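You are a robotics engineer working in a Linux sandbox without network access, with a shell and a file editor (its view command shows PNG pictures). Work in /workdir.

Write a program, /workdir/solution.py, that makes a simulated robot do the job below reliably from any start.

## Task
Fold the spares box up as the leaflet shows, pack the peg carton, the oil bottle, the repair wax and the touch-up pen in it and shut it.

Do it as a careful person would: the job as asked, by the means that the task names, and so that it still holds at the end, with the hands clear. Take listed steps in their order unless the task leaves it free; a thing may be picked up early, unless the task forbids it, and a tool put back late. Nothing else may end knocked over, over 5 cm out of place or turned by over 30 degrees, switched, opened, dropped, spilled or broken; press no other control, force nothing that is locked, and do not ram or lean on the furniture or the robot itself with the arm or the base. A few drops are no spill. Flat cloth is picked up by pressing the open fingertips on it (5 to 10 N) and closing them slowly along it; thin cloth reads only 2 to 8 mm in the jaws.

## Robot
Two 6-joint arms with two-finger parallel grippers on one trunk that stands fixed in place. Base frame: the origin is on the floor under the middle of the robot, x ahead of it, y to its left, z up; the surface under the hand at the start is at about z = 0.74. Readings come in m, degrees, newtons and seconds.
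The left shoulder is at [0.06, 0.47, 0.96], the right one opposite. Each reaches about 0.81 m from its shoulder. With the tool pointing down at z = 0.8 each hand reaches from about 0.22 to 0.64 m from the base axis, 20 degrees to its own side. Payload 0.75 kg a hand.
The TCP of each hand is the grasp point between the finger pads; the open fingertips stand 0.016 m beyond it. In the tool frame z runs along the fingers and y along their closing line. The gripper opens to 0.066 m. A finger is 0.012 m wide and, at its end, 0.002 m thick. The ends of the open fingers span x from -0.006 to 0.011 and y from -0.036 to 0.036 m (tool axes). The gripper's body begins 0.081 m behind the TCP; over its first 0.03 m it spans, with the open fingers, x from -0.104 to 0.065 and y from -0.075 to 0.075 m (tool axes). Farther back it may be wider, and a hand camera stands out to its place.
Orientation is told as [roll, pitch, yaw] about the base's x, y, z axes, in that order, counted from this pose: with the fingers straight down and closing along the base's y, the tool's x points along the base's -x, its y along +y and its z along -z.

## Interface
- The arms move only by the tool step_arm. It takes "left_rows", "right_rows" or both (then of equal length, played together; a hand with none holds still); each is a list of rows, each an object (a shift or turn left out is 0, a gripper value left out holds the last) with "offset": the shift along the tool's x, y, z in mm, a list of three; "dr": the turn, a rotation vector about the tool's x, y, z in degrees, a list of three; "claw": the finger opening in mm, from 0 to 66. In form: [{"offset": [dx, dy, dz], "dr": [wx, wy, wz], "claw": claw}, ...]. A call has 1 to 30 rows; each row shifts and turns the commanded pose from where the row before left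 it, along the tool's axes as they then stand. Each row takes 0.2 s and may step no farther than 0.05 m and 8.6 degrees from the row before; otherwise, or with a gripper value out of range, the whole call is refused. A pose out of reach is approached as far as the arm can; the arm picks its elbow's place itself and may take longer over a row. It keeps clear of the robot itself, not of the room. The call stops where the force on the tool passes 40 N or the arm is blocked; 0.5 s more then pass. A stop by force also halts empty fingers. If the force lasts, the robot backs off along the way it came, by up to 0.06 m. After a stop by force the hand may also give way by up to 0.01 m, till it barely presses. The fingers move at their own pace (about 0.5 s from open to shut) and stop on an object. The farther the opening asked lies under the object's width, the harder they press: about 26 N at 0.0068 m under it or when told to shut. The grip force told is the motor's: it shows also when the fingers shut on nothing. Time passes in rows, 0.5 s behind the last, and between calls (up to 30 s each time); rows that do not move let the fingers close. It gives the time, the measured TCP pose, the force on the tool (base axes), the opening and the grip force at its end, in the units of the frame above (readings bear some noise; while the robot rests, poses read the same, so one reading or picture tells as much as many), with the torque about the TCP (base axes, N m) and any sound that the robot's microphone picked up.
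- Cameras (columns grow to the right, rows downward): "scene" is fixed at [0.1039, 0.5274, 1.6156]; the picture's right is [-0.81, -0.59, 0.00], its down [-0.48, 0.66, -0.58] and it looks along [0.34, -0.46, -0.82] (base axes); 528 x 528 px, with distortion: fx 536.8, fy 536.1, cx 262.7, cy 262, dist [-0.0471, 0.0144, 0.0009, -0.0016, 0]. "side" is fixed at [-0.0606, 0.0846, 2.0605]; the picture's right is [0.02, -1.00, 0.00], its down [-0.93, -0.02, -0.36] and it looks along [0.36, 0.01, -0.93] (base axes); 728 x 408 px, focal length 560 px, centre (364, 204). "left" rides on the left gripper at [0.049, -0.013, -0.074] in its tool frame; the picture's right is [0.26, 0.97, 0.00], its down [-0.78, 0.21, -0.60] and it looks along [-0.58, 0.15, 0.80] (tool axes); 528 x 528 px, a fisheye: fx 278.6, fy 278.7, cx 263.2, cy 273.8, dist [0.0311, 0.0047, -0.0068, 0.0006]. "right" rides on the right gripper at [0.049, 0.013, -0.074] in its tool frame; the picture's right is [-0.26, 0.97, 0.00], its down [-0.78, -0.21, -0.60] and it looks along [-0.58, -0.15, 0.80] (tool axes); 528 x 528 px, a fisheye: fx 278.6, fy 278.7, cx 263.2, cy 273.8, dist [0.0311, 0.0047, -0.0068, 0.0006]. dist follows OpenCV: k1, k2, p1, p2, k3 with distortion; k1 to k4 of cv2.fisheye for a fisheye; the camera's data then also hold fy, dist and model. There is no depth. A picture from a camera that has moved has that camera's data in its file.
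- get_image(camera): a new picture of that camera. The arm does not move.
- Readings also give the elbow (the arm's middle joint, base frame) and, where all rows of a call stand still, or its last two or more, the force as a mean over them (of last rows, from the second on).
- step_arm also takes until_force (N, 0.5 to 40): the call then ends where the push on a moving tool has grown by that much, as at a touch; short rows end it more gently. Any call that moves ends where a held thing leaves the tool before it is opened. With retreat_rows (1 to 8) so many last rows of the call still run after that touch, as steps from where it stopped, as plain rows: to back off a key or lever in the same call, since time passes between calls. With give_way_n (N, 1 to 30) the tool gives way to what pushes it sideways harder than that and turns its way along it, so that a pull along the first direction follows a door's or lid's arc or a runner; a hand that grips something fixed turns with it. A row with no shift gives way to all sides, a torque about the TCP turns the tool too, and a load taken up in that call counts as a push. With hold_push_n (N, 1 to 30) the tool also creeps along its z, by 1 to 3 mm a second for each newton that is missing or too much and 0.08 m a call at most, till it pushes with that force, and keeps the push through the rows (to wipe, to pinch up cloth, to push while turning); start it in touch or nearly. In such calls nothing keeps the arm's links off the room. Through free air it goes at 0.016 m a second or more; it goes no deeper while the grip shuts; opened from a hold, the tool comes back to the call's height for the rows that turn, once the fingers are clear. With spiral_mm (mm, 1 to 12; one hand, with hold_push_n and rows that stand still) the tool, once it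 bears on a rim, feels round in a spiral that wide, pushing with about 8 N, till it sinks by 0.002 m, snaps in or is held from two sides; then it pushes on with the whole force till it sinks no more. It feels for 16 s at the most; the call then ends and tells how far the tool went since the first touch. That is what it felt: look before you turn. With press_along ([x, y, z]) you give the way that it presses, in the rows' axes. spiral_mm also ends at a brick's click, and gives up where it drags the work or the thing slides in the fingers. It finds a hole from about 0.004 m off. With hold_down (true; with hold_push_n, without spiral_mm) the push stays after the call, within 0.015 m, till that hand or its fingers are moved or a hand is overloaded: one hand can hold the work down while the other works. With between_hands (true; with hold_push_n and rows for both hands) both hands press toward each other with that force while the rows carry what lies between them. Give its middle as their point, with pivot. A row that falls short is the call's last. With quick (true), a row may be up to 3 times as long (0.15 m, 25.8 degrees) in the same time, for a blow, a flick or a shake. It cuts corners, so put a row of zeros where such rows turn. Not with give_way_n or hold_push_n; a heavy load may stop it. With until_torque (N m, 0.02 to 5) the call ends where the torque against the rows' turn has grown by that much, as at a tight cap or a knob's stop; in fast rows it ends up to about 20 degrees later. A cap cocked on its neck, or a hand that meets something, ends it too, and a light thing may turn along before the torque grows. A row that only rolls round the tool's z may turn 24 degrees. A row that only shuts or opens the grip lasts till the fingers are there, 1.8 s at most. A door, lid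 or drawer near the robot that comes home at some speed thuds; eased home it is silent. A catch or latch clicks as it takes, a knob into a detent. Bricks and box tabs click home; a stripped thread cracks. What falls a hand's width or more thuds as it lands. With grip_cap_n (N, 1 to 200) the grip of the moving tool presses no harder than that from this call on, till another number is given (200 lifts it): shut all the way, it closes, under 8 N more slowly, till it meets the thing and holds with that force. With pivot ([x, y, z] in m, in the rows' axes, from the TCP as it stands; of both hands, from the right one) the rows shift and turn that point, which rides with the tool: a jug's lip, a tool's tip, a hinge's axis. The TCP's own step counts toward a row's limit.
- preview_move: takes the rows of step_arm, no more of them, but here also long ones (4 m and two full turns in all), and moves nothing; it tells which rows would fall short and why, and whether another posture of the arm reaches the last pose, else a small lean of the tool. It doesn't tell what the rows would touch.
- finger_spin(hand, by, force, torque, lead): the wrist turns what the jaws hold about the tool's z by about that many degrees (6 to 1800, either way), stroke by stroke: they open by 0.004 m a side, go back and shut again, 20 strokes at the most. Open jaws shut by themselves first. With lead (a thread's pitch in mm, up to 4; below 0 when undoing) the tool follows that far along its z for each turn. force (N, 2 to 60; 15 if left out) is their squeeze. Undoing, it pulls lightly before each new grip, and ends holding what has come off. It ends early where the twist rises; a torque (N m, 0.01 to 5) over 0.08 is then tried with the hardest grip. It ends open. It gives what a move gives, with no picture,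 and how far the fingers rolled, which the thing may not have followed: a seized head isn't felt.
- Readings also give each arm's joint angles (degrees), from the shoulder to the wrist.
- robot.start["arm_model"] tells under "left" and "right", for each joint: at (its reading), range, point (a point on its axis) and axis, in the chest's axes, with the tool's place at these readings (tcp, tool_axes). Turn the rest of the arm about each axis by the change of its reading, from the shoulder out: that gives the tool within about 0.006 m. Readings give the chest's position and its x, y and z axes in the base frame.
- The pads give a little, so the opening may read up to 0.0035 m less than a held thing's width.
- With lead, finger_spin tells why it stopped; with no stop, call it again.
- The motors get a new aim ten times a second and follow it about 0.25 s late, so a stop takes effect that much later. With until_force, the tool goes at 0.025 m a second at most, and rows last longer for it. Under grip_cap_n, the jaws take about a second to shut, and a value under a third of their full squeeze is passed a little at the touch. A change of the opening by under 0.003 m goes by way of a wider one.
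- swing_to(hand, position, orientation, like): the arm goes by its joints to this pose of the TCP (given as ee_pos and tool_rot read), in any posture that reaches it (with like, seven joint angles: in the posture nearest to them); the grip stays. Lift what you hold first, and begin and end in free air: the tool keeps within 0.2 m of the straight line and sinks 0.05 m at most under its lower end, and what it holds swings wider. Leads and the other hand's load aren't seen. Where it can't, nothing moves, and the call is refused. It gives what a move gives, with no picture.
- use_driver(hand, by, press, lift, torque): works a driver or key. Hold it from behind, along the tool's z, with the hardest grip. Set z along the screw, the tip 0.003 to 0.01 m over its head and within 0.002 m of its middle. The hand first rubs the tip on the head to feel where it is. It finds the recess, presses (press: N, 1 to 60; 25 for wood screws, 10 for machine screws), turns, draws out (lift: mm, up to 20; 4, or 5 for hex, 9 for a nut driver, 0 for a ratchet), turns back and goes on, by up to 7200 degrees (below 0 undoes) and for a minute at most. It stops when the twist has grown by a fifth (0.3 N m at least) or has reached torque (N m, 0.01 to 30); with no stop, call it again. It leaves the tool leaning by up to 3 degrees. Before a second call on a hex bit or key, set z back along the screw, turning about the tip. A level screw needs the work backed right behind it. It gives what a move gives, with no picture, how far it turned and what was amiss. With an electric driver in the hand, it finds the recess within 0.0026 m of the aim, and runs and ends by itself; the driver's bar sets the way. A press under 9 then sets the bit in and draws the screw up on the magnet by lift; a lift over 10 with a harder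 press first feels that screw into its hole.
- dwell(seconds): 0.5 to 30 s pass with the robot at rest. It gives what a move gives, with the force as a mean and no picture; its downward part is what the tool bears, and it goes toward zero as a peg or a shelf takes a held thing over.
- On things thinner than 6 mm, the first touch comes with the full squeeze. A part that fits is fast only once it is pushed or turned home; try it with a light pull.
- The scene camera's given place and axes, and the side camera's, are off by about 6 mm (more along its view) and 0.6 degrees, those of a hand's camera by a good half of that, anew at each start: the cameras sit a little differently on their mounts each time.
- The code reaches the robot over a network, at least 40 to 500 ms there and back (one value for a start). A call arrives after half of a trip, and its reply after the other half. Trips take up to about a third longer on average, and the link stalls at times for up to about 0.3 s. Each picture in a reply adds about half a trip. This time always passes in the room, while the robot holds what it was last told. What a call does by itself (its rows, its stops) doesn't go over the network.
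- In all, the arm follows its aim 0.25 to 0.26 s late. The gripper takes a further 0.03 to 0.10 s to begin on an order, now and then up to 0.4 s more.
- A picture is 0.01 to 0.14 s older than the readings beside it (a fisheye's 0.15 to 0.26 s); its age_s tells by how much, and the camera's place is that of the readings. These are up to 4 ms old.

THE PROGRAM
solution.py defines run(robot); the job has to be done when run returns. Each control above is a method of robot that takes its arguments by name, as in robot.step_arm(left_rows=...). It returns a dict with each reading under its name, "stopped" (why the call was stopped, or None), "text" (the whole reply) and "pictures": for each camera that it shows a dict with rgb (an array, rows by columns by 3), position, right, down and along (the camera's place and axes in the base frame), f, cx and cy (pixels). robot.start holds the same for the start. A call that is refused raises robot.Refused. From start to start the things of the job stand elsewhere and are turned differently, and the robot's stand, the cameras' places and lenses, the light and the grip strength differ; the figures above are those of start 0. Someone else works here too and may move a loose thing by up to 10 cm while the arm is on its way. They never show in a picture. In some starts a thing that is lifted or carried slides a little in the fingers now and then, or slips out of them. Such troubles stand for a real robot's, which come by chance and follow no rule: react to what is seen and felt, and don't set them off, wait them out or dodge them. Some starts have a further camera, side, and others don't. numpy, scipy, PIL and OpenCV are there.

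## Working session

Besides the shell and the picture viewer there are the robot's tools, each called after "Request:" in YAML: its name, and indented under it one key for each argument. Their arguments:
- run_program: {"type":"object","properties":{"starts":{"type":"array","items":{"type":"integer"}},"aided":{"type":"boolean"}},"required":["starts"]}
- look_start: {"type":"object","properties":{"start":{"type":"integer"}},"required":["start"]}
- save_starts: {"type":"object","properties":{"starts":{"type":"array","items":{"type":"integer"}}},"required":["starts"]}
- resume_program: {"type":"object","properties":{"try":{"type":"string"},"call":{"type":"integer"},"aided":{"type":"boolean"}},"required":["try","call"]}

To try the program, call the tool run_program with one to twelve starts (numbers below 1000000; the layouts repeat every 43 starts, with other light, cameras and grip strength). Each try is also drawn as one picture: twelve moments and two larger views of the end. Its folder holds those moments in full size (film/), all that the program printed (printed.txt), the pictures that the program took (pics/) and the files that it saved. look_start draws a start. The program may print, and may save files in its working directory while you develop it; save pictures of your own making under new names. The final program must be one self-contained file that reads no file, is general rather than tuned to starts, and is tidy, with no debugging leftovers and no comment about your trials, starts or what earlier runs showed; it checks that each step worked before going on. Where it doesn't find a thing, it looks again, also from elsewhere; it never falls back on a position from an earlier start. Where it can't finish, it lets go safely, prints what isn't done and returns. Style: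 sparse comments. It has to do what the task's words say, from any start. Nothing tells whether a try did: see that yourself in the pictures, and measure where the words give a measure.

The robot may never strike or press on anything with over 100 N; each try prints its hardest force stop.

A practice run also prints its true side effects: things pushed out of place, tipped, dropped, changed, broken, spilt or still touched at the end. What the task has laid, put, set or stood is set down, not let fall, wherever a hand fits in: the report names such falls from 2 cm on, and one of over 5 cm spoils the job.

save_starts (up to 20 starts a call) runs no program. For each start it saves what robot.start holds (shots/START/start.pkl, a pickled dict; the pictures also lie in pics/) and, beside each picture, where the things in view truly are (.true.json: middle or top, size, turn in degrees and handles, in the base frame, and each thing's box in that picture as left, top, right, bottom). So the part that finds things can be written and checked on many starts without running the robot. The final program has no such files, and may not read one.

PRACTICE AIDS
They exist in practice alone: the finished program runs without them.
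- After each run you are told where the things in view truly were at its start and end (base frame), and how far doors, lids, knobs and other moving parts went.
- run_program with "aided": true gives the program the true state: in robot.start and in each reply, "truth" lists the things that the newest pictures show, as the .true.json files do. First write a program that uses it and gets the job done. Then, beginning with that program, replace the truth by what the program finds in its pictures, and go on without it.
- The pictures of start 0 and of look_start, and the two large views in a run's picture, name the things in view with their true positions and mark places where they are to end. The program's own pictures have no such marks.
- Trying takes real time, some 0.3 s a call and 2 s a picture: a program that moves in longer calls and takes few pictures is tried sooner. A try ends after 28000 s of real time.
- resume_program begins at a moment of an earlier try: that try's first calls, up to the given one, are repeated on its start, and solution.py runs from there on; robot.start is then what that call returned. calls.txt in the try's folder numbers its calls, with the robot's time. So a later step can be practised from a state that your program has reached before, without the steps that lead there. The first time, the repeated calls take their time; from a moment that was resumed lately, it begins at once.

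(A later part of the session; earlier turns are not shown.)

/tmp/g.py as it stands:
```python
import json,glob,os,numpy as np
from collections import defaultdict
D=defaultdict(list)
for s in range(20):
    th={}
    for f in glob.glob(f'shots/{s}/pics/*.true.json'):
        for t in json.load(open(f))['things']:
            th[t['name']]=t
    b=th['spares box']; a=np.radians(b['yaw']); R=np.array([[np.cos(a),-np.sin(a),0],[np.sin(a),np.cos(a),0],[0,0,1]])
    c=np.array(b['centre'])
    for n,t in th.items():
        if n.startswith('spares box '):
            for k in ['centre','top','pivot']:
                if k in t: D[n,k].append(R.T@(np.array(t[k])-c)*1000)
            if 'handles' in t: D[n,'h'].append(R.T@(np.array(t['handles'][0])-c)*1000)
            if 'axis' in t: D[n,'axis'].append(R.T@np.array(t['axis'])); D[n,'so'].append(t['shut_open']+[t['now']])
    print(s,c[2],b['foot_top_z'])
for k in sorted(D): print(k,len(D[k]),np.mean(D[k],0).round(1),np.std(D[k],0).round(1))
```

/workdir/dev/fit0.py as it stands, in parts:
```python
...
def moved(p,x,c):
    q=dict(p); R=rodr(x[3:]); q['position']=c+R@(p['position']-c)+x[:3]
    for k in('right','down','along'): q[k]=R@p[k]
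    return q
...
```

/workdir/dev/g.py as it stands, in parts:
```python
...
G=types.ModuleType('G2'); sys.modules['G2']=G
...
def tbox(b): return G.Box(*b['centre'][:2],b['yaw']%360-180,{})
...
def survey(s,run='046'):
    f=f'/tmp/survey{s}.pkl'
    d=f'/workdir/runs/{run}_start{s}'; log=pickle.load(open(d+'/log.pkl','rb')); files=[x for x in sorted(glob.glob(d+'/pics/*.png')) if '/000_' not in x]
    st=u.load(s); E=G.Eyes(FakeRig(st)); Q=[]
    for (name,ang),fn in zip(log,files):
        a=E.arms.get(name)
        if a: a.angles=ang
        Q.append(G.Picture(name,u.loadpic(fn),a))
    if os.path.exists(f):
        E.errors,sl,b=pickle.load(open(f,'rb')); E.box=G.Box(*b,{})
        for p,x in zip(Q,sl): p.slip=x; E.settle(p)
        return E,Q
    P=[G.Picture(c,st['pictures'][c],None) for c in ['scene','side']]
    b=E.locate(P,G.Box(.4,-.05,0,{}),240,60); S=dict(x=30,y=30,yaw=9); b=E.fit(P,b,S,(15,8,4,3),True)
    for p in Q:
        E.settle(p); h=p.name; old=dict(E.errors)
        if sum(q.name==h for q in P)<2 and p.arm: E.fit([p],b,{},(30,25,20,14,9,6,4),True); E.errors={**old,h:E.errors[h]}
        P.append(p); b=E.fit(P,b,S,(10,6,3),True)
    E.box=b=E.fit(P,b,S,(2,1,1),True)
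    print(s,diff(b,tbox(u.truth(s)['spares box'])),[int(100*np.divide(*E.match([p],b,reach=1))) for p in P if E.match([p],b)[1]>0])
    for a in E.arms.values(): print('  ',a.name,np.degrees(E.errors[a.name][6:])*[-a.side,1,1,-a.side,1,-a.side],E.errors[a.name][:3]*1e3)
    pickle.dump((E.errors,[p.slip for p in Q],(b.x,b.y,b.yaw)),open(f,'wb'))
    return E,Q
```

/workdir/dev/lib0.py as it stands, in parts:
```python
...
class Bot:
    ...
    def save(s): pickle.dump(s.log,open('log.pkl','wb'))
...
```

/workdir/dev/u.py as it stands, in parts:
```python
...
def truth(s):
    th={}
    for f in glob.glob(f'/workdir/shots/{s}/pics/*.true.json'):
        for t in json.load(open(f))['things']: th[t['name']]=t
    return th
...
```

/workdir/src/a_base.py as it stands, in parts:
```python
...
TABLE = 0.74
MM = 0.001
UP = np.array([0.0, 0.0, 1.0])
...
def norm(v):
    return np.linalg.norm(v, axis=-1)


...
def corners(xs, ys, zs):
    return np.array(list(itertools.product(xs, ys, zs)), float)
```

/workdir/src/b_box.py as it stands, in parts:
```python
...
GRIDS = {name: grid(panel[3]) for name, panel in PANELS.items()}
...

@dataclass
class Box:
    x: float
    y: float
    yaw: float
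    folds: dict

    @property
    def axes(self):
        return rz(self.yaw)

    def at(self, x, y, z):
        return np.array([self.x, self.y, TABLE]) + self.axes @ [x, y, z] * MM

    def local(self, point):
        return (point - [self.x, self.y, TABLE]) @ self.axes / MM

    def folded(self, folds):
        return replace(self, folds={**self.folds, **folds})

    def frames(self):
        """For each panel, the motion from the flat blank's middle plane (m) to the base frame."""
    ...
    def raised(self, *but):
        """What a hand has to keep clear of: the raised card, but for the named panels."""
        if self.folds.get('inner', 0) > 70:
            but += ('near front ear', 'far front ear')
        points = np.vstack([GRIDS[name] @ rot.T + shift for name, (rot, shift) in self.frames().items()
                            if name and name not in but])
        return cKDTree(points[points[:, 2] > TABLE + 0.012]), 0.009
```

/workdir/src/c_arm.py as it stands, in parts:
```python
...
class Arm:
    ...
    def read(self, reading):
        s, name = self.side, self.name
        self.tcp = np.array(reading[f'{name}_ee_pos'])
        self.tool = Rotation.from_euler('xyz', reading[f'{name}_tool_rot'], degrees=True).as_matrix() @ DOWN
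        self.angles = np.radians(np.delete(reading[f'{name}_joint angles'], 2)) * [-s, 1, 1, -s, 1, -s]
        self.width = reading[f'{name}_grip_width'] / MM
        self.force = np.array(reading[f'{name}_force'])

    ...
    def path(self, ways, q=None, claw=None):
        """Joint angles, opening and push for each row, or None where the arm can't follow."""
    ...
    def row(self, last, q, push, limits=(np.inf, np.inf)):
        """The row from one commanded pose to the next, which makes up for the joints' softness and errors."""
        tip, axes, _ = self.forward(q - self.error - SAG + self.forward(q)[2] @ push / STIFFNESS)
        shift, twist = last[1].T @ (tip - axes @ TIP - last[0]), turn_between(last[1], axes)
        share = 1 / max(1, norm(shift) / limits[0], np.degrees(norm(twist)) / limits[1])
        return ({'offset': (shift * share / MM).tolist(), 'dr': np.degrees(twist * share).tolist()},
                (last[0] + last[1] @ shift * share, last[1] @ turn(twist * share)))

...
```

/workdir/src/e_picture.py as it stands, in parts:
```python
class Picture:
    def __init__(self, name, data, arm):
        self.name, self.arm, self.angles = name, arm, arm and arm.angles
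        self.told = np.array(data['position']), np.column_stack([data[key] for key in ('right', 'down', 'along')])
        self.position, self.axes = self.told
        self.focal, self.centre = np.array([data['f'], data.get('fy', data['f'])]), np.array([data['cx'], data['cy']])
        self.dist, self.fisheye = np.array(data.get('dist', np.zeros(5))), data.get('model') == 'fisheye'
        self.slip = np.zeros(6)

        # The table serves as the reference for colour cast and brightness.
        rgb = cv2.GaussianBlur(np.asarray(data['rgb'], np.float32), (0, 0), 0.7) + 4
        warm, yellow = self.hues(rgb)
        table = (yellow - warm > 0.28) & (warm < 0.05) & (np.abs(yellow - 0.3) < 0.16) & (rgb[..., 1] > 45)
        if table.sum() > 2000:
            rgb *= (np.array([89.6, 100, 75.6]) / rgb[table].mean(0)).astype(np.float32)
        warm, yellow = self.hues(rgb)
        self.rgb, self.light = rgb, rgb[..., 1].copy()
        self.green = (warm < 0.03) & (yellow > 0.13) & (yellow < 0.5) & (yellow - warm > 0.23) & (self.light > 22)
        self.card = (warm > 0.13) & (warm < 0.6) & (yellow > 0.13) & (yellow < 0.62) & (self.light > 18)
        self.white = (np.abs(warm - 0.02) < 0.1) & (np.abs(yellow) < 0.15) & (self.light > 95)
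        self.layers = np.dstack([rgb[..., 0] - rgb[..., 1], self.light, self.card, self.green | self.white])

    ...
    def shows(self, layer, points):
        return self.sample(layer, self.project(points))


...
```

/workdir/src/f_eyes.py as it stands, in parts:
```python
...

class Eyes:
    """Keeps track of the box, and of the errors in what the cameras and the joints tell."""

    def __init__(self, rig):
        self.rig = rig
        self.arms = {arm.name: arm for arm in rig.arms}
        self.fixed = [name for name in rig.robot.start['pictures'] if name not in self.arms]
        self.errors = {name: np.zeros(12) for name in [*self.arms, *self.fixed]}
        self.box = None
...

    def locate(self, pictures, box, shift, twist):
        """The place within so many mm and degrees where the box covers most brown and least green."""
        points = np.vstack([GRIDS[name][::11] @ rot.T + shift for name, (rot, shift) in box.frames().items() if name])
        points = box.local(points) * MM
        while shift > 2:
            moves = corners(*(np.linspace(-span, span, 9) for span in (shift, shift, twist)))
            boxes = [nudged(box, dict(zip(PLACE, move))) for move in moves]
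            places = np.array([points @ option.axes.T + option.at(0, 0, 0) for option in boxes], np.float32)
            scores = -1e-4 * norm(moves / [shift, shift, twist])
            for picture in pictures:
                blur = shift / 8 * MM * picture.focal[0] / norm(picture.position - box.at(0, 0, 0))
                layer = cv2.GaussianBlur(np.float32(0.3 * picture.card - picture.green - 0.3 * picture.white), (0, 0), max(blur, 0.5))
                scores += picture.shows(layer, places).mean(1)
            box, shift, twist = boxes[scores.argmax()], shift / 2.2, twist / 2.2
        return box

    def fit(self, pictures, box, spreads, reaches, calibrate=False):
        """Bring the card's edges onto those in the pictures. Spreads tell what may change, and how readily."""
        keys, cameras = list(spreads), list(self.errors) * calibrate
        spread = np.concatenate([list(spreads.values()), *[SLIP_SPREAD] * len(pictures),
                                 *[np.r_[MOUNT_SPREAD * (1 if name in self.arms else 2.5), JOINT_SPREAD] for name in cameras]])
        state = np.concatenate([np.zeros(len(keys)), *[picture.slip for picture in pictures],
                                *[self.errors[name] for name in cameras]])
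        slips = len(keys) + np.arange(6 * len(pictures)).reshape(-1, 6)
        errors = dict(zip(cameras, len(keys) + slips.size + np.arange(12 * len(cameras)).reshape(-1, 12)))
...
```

View /workdir/v/a.png

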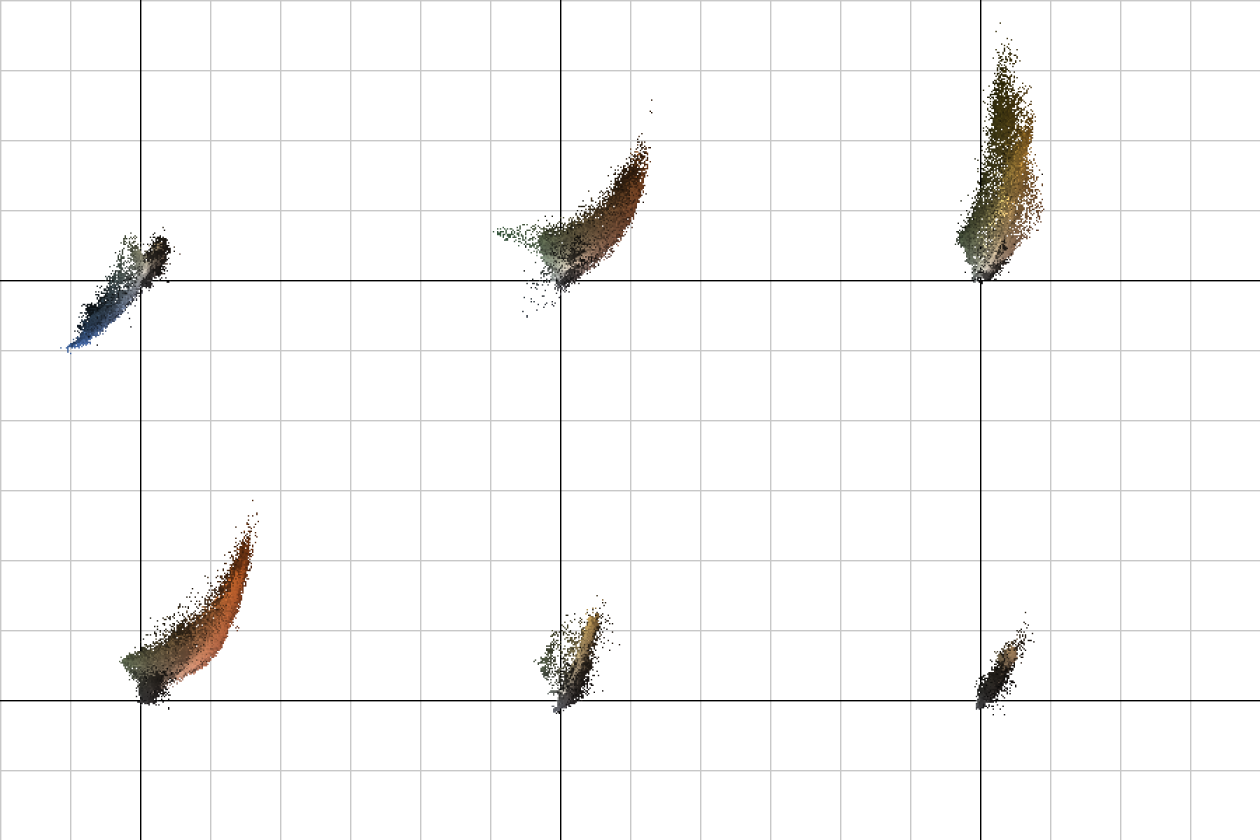

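```bash
cd /workdir; python3 - <<'E'
s=open('src/b_box.py').read()
s=s.replace('''@dataclass
class Box:
    x: float
    y: float
    yaw: float
    folds: dict
''','''@dataclass
class Place:
    x: float
    y: float
    yaw: float
''').replace('''    def folded(self, folds):''','''    def moved(self, x, y, yaw):
        return replace(self, x=self.x + x * MM, y=self.y + y * MM, yaw=self.yaw + yaw)


@dataclass
class Box(Place):
    folds: dict

    def folded(self, folds):''')
s=s.replace('''        points = np.vstack([GRIDS[name] @ rot.T + shift for name, (rot, shift) in self.frames().items()
                            if name and name not in but])
        return cKDTree(points[points[:, 2] > TABLE + 0.012]), 0.009
''','''        points = self.points(*but)
        return cKDTree(points[points[:, 2] > TABLE + 0.012]), 0.009

    def points(self, *but):
        return np.vstack([GRIDS[name] @ rot.T + shift for name, (rot, shift) in self.frames().items()
                          if name and name not in but])


SIZES = {'peg carton': (66, 44, 26), 'oil bottle': (82, 34, 26), 'repair wax': (52, 52, 23), 'touch-up pen': (92, 19, 17)}


@dataclass
class Spare(Place):
    name: str

    def points(self):
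        length, width, height = SIZES[self.name]
        x, y, z = corners(np.linspace(-1, 1, 15), np.linspace(-1, 1, int(width / 5) + 2), (0.15, 0.55, 0.95)).T
        solid = {'repair wax': np.hypot(x, y) < 1.02, 'oil bottle': (np.abs(x) < 0.6) | (np.abs(y) < 0.5),
                 'touch-up pen': np.hypot(y, 2 * z - 1) < 1.1}.get(self.name, z > 0)
        return np.c_[x * length / 2, y * width / 2, z * height][solid] * MM @ self.axes.T + self.at(0, 0, 0)
''')
open('src/b_box.py','w').write(s)

s=open('src/e_picture.py').read()
s=s.replace("""        self.green = (warm < 0.03) & (yellow > 0.13) & (yellow < 0.5) & (yellow - warm > 0.23) & (self.light > 22)
        self.card = (warm > 0.13) & (warm < 0.6) & (yellow > 0.13) & (yellow < 0.62) & (self.light > 18)
""","""        self.green = (np.abs(warm + 0.1) < 0.13) & (np.abs(yellow - 0.32) < 0.18) & (yellow - warm > 0.23) & (self.light > 22)
        self.card = (np.abs(warm - 0.34) < 0.2) & (np.abs(yellow - 0.4) < 0.22) & (self.light > 18)
""").replace("""        self.layers =""","""        self.keys = {'peg carton': (warm < -0.15) & (yellow < -0.05) & (self.light > 25),
                     'oil bottle': (warm > 0.38) & (yellow < 1.7 * warm) & (rgb[..., 0] < 140),
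                     'repair wax': (yellow > 0.45 + warm) & (warm > 0.03),
                     'touch-up pen': (warm > 0.5) & (rgb[..., 0] > np.interp(warm, (0.55, 0.7), (140, 70)))}
        self.layers =""")
open('src/e_picture.py','w').write(s)

s=open('src/f_eyes.py').read()
a=s.index('    def locate(');b=s.index('    def fit(')
s=s[:a]+s[b:]
s=s.replace('''class Eyes:''','''def locate(pictures, layers, thing, shift, twist):
    """The place within so many mm and degrees where the thing covers the best pixels, and its score there."""
    points = thing.local(thing.points()) * MM
    points, score = points[::len(points) // 400 | 1], 0
    while shift > 2:
        moves = corners(*(np.linspace(-span, span, 9) for span in (shift, shift, twist)))
        options = [thing.moved(*move) for move in moves]
        places = np.array([points @ option.axes.T + option.at(0, 0, 0) for option in options], np.float32)
        scores = -1e-4 * norm(moves / [shift, shift, twist])
        for picture, layer in zip(pictures, layers):
            blur = shift / 8 * MM * picture.focal[0] / norm(picture.position - thing.at(0, 0, 0))
            scores += picture.shows(cv2.GaussianBlur(np.float32(layer), (0, 0), max(blur, 0.5)), places).mean(1)
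        thing, score, shift, twist = options[scores.argmax()], scores.max(), shift / 2, twist / 2.2
    return thing, score


def card_layers(pictures):
    return [0.3 * picture.card - picture.green - 0.3 * picture.white for picture in pictures]


CELL = 0.004
CELLS = np.stack(np.meshgrid(np.arange(0.12, 0.8, CELL), np.arange(-0.68, 0.58, CELL), TABLE, indexing='ij'), -1)[:, :, 0]


def find_spare(pictures, name, allowed):
    """The spare at its likeliest place among the allowed cells, or None."""
    votes = sum(picture.shows(picture.keys[name], CELLS + 0.014 * UP) for picture in pictures)
    votes = ndimage.gaussian_filter(votes, 3.5) * allowed
    layers = [np.where(p.keys[name], 0.5, 0.1 * p.white - p.green - p.card * (p.light > 70)) for p in pictures]
    best = (None, 0.03)
    for _ in range(3):
        if votes.max() < 0.08:
            break
        spot = CELLS[np.unravel_index(votes.argmax(), votes.shape)]
        votes *= (norm(CELLS - spot) > 0.06) & (votes > votes.max() / 3)
        best = max(best, locate(pictures, layers, Spare(*spot[:2], 0, name), 24, 80), key=lambda found: found[1])
    return best[0]


class Table:
    """The table's edges and what else stands on it."""

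    def __init__(self, pictures, things):
        votes = sum(p.shows(p.green, CELLS) * (1 if p.arm else 0.5) for p in pictures)
        self.near = np.percentile([CELLS[column.argmax(), 0, 0] for column in (votes > 2.5).T if column.any()], 20)
        self.right = np.percentile([CELLS[0, row.argmax(), 1] for row in votes > 2.5 if row.any()], 20)
        on_top = (CELLS[..., 0] > self.near + 0.015) & (CELLS[..., 1] > self.right + 0.015)
        loose = cKDTree(np.vstack([thing.points()[:, :2] for thing in things])).query(CELLS[..., :2])[0] < 0.005
        taken = ndimage.binary_opening(on_top & (votes < 0.9) & ~loose, np.ones((5, 5)))
        white = sum(p.shows(p.white, CELLS) for p in pictures) > 2
        labels, count = ndimage.label(taken)
        depth, heights = ndimage.distance_transform_edt(taken) * CELL, np.zeros(taken.shape)
        for part in (labels == label for label in range(1, count + 1)):
            if white[part].mean() > 0.5 and CELLS[part][:, 0].mean() > self.near + 0.35:
                heights[part] = np.minimum(2 * depth[part], 0.27)  # a leaflet, leaning back
            else:
                heights[part] = 0.09 if part.sum() * CELL ** 2 > 0.016 else 0.04
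        inner = ndimage.minimum_filter(heights, 3)
        self.points = np.vstack([CELLS[(heights > z) & (inner < z + 0.006)] + z * UP for z in np.arange(0, 0.27, 0.005)])
        self.free = ~taken & (CELLS[..., 0] > self.near) & (CELLS[..., 1] > self.right)
        self.footprint = cKDTree(CELLS[taken][:, :2])


class Eyes:''')
open('src/f_eyes.py','w').write(s)
s=open('dev/g.py').read()
s=s.replace("b=E.locate(P,G.Box(.4,-.05,0,{}),240,60)","b=G.locate(P,G.card_layers(P),G.Box(.4,-.05,0,{}),240,60)[0]")
open('dev/g.py','w').write(s)
E
cat > /tmp/t.py <<'E'
import sys; sys.path.insert(0,'/workdir/dev')
from g import *
rows=[]
def err(f,t,TB,b):
    if f is None: return 'None'
    return '%d,%d,%d'%tuple(np.round([*(b.local(f.at(0,0,0))-TB.local(np.array(t['centre'])))[:2],(f.yaw-b.yaw+TB.yaw-t['yaw']+90)%180-90]))
for s in (2,5,9,19,4):
    E,Q=survey(s); T=u.truth(s); TB=tbox(T['spares box']); t=time.time()
    P=Q[-13:-6]+Q[-4:]
    F={n:G.find_spare(P,n,(G.CELLS[...,1]<.42)&(G.CELLS[...,0]<.68)) for n in G.SIZES}
    print(s,[err(F[n],T[n],TB,E.box) for n in F],round(time.time()-t))
    tb=G.Table(Q,[E.box,*F.values()]); print('  ',tb.near,tb.right,len(tb.points))
    for P in([Q[-3]],[Q[-10]],[Q[-12],Q[-11]],Q[10:12]): print('    ',[err(G.find_spare(P,n,tb.free),T[n],TB,E.box) for n in F])
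    im=np.zeros(G.CELLS.shape,np.uint8); im[tb.free]=(0,90,0); i=((tb.points-G.CELLS[0,0])/G.CELL).round().astype(int); im[i[:,0],i[:,1],0]=60+np.minimum(i[:,2]*5,195); rows.append(im[::-1,::-1])
Image.fromarray(np.hstack(rows)).save('/workdir/v/a.png')
E
python3 /tmp/t.py
```

```text
2 ['-2,-2,1', 'None', '-1,-3,34', 'None'] 8Traceback (most recent call last):
  File "/tmp/t.py", line 12, in <module>
    tb=G.Table(Q,[E.box,*F.values()]); print('  ',tb.near,tb.right,len(tb.points))
  File "/workdir/src/f_eyes.py", line 63, in __init__
    loose = cKDTree(np.vstack([thing.points()[:, :2] for thing in things])).query(CELLS[..., :2])[0] < 0.005
                               ^^^^^^^^^^^^
AttributeError: 'NoneType' object has no attribute 'points'
```

View /workdir/v/a.png

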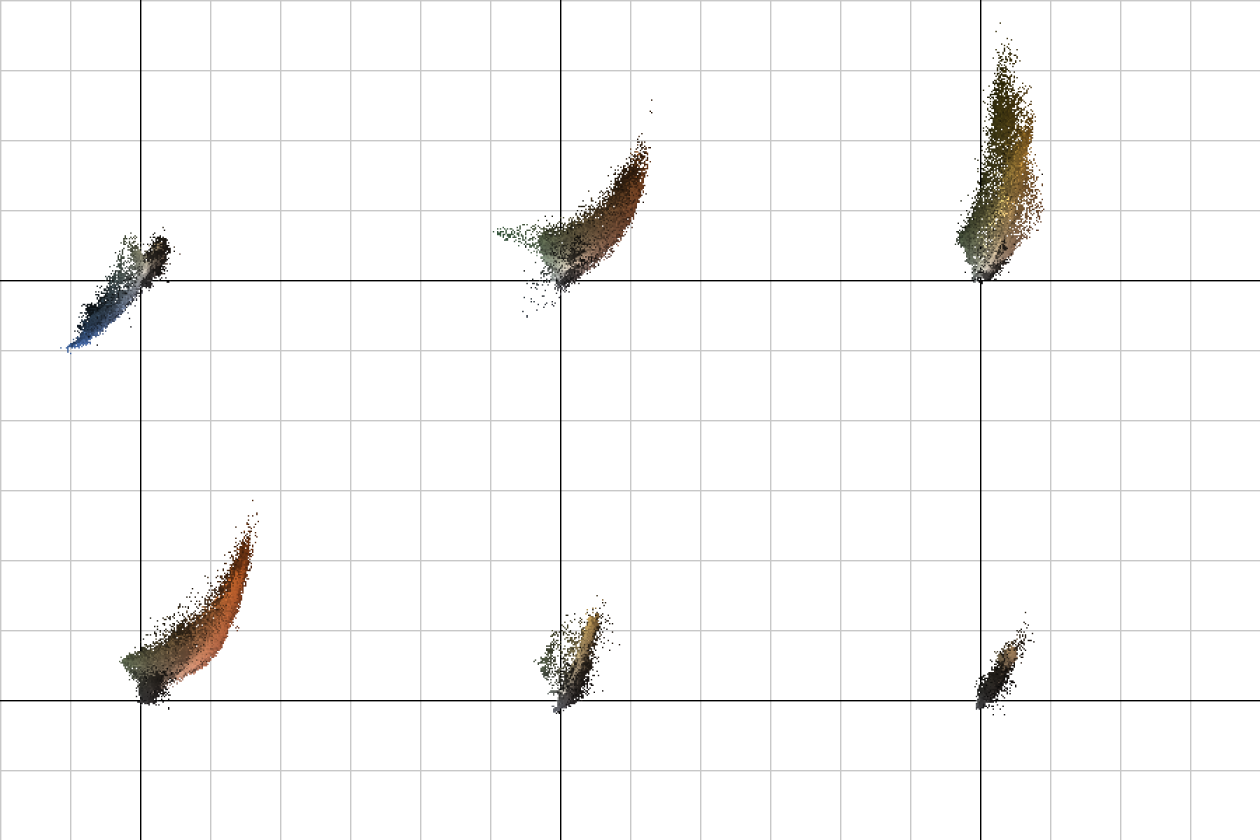

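```bash
cd /workdir; python3 - <<'E'
s=open('src/b_box.py').read()
s=s.replace("return np.c_[x * length / 2, y * width / 2, z * height][solid]","return np.c_[x * (length / 2 - 2), y * (width / 2 - 2), z * height][solid]").replace("(0.15, 0.55, 0.95)","(0.15, 0.5, 0.9)")
open('src/b_box.py','w').write(s)
s=open('src/f_eyes.py').read()
s=s.replace("0.1 * p.white - p.green - p.card * (p.light > 70)","0.1 * p.white - p.green - 0.5 * p.card * (p.light > 70)")
s=s.replace("""    best = (None, 0.03)""","""    best = (0.1, None)""").replace("""        best = max(best, locate(pictures, layers, Spare(*spot[:2], 0, name), 24, 80), key=lambda found: found[1])
    return best[0]""","""        spare = locate(pictures, layers, Spare(*spot[:2], 0, name), 24, 80)
        worth = sum(p.shows(layer + 0.5 * p.keys[name], spare.points()).mean() for p, layer in zip(pictures, layers))
        DBG.append(round(float(worth),2))
        best = max(best, (worth, spare), key=lambda found: found[0])
    return best[1]""").replace("""    points, score = points[::len(points) // 400 | 1], 0""","""    points = points[::len(points) // 400 | 1]""").replace("thing, score, shift, twist = options[scores.argmax()], scores.max(), shift / 2, twist / 2.2\n    return thing, score","thing, shift, twist = options[scores.argmax()], shift / 2, twist / 2.2\n    return thing").replace(", and its score there","")
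open('src/f_eyes.py','w').write(s)
s=open('dev/g.py').read()
s=s.replace("240,60)[0]","240,60)")
open('dev/g.py','w').write(s)
s=open('/tmp/t.py').read()
s=s.replace("rows=[]","rows=[]; G.DBG=[]; _f=G.find_spare\ndef fs(*a):\n    G.DBG.clear(); f=_f(*a)\n    if f: f.d=G.DBG[:]\n    return f\nG.find_spare=fs").replace("return '%d,%d,%d'%","return '/'.join(map(str,f.d))+' %d,%d,%d'%")
open('/tmp/t.py','w').write(s)
E
python3 /tmp/t.py
```

```text
2 ['2.21/2.21 -3,-3,0', '1.01/-1.79/1.01 -2,1,0', '2.11/-2.83 -2,-3,2', '1.9/-1.27/-1.09 -5,0,1'] 8
   0.18000000000000005 -0.592 46357
     ['0.2/0.2 -5,-2,4', '0.23/0.23 -5,0,-1', '0.39 -3,1,14', 'None']
     ['0.16 -1,-4,0', '0.19/0.18/-0.2 0,2,0', 'None', '0.38 -5,1,1']
     ['0.27/0.27/0.04 -4,-2,4', '0.15/0.14/-0.19 -5,0,0', '0.36 -3,-1,-2', '0.3 -3,4,2']
     ['0.81 -2,-5,-1', '0.12/-0.16/0.07 -1,1,2', '0.62/-0.12/-0.4 0,-6,2', '0.24/0.06 -1,-3,4']
5 ['1.48/1.47 5,-2,0', '1.05/-1.02 -1,-6,-1', '1.46 4,-3,82', '1.75/-0.77 2,-5,-1'] 4
   0.17600000000000005 -0.3839999999999998 35655
     ['0.17 6,-2,0', '0.19/0.06 0,-4,-1', '0.14 3,-3,36', '0.42 2,-4,-1']
     ['None', '0.25/0.06 -1,-6,-5', 'None', '0.29 4,-11,-3']
     ['0.4/0.4 4,-1,0', '0.22/-0.49 -1,-5,0', '0.28 3,-3,50', '0.59 3,-5,-1']
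     ['0.55/0.55 4,-1,1', '-0.17/0.26 3,-5,0', '0.54 6,-3,-5', '0.46 3,-6,1']
9 ['2.24/2.23 -4,0,1', '1.55/-0.79 -7,-1,1', '2.41 -2,0,-3', '2.13/-0.79 -2,0,0'] 5
   0.28000000000000014 -0.4879999999999999 24391
     ['0.38 -4,1,1', '0.33/0.02 -7,2,3', '0.37 -1,0,-28', '0.19 -13,-29,-4']
     ['None', 'None', '0.35/0.02 -1,-1,25', '0.44 -1,-1,0']
     ['0.61/0.61 -3,1,1', '0.47 -6,2,-1', '0.38 -1,-1,-33', '0.35 -2,-5,2']
     ['0.66/0.65 -5,-6,-1', '0.45/-0.29 -6,-2,1', '0.41/0.05/-0.07 -4,-3,49', '0.41 -2,1,2']
19 ['1.18/1.18 0,1,0', '0.89/-0.35/0.9 0,2,0', '2.62 -3,-2,76', '2.29/-0.86/-1.01 -1,-1,1'] 6
   0.18400000000000005 -0.5359999999999999 40860
     ['None', 'None', '0.38/0.01 -2,-1,35', '0.36 -7,3,0']
     ['None', '0.18/0.19/-0.09 3,1,1', '0.41/-0.0 -3,-3,2', '0.51 0,-2,1']
     ['0.3 0,4,2', '0.32/0.31 1,1,1', '0.66 -3,-2,35', '0.33/-0.21 0,-1,2']
     ['0.34/0.22/0.34 2,-1,3', 'None', '0.15 1,-2,-49', '0.23 0,-1,1']
4 ['1.86/1.87 0,0,0', '0.53/-0.99/-2.12 0,0,-3', '2.0/-2.43/-0.72 -1,-2,0', '2.21/-0.88/-1.26 -2,-1,-1'] 7
   0.2280000000000001 -0.5439999999999999 36578
     ['0.32/0.32 -2,1,0', 'None', '0.34 0,3,-14', '0.26/0.4 -5,-2,-2']
     ['0.25/0.25 0,-3,0', '0.12/0.06/0.12 1,0,1', 'None', 'None']
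     ['0.38/0.38 1,0,0', '-0.54/0.11/-0.52 -1,1,0', '0.37 -2,2,-1', '0.72/0.15 -5,-2,-2']
     ['0.33/0.33/0.33 -1,1,0', 'None', '-0.07/-0.42/0.28 3,-4,-58', '0.45 -4,-4,3']
```

```bash
cd /workdir; grep -B3 -A2 click runs/03[5-9]*/printed.txt | cut -c1-170; grep -n "def run" -A8 runs/036_start16/solution.py | cut -c1-420; grep -h "roll\|rock\|eased" runs/035*/printed.txt | cut -c1-150
```

```text
runs/036_start16/printed.txt:420 over 19.9 19.9|L3,19,17 F2,-3,24|R83,-32,20 F2,0,-1|B372,-104,-3,0 rim95 front89 inner84 nfe90 fbe158 nbe81 ffe90 ns90 fs92 click, click 
runs/036_start16/printed.txt-423 pinched|L3,19,17 F2,-3,24|R87,-93,81 F1,1,0|B372,-104,-3,0 fbe93  
runs/036_start16/printed.txt-436 over 19.9 20.3|L3,19,17 F1,-3,25|R-83,-33,21 F1,0,0|B372,-103,-2,0 nbe159  
872:def run(robot):
873-    j=Job(robot); j.eyes.look(('scene','side','left','right')); L,R=j.left,j.right; j.box.folds.setdefault('near side',87)
874-    j.pinch_ear(1,-1); j.pinch_ear(-1,-1)
875-    j.raise_back(); j.leave(L,R); j.eyes.look(('scene','side','left','right')); j.eyes.say('end')
386 roll 25.5|L-12,66,11 F2,-7,4|R-1,-17,7 F0,1,14|B372,-104,-2,0 ns90 nbe81 nfe90 ffe90 rim96 front89 inner63 fs90 fbe73  
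388 roll 24.5|L-12,66,10 F-2,0,10|R-1,-18,7 F1,0,12|B372,-103,-2,0   
390 roll 8.2|L-12,73,11 F-2,0,0|R-2,-16,7 F0,1,14|B373,-105,-2,0 rim70 inner110  
```

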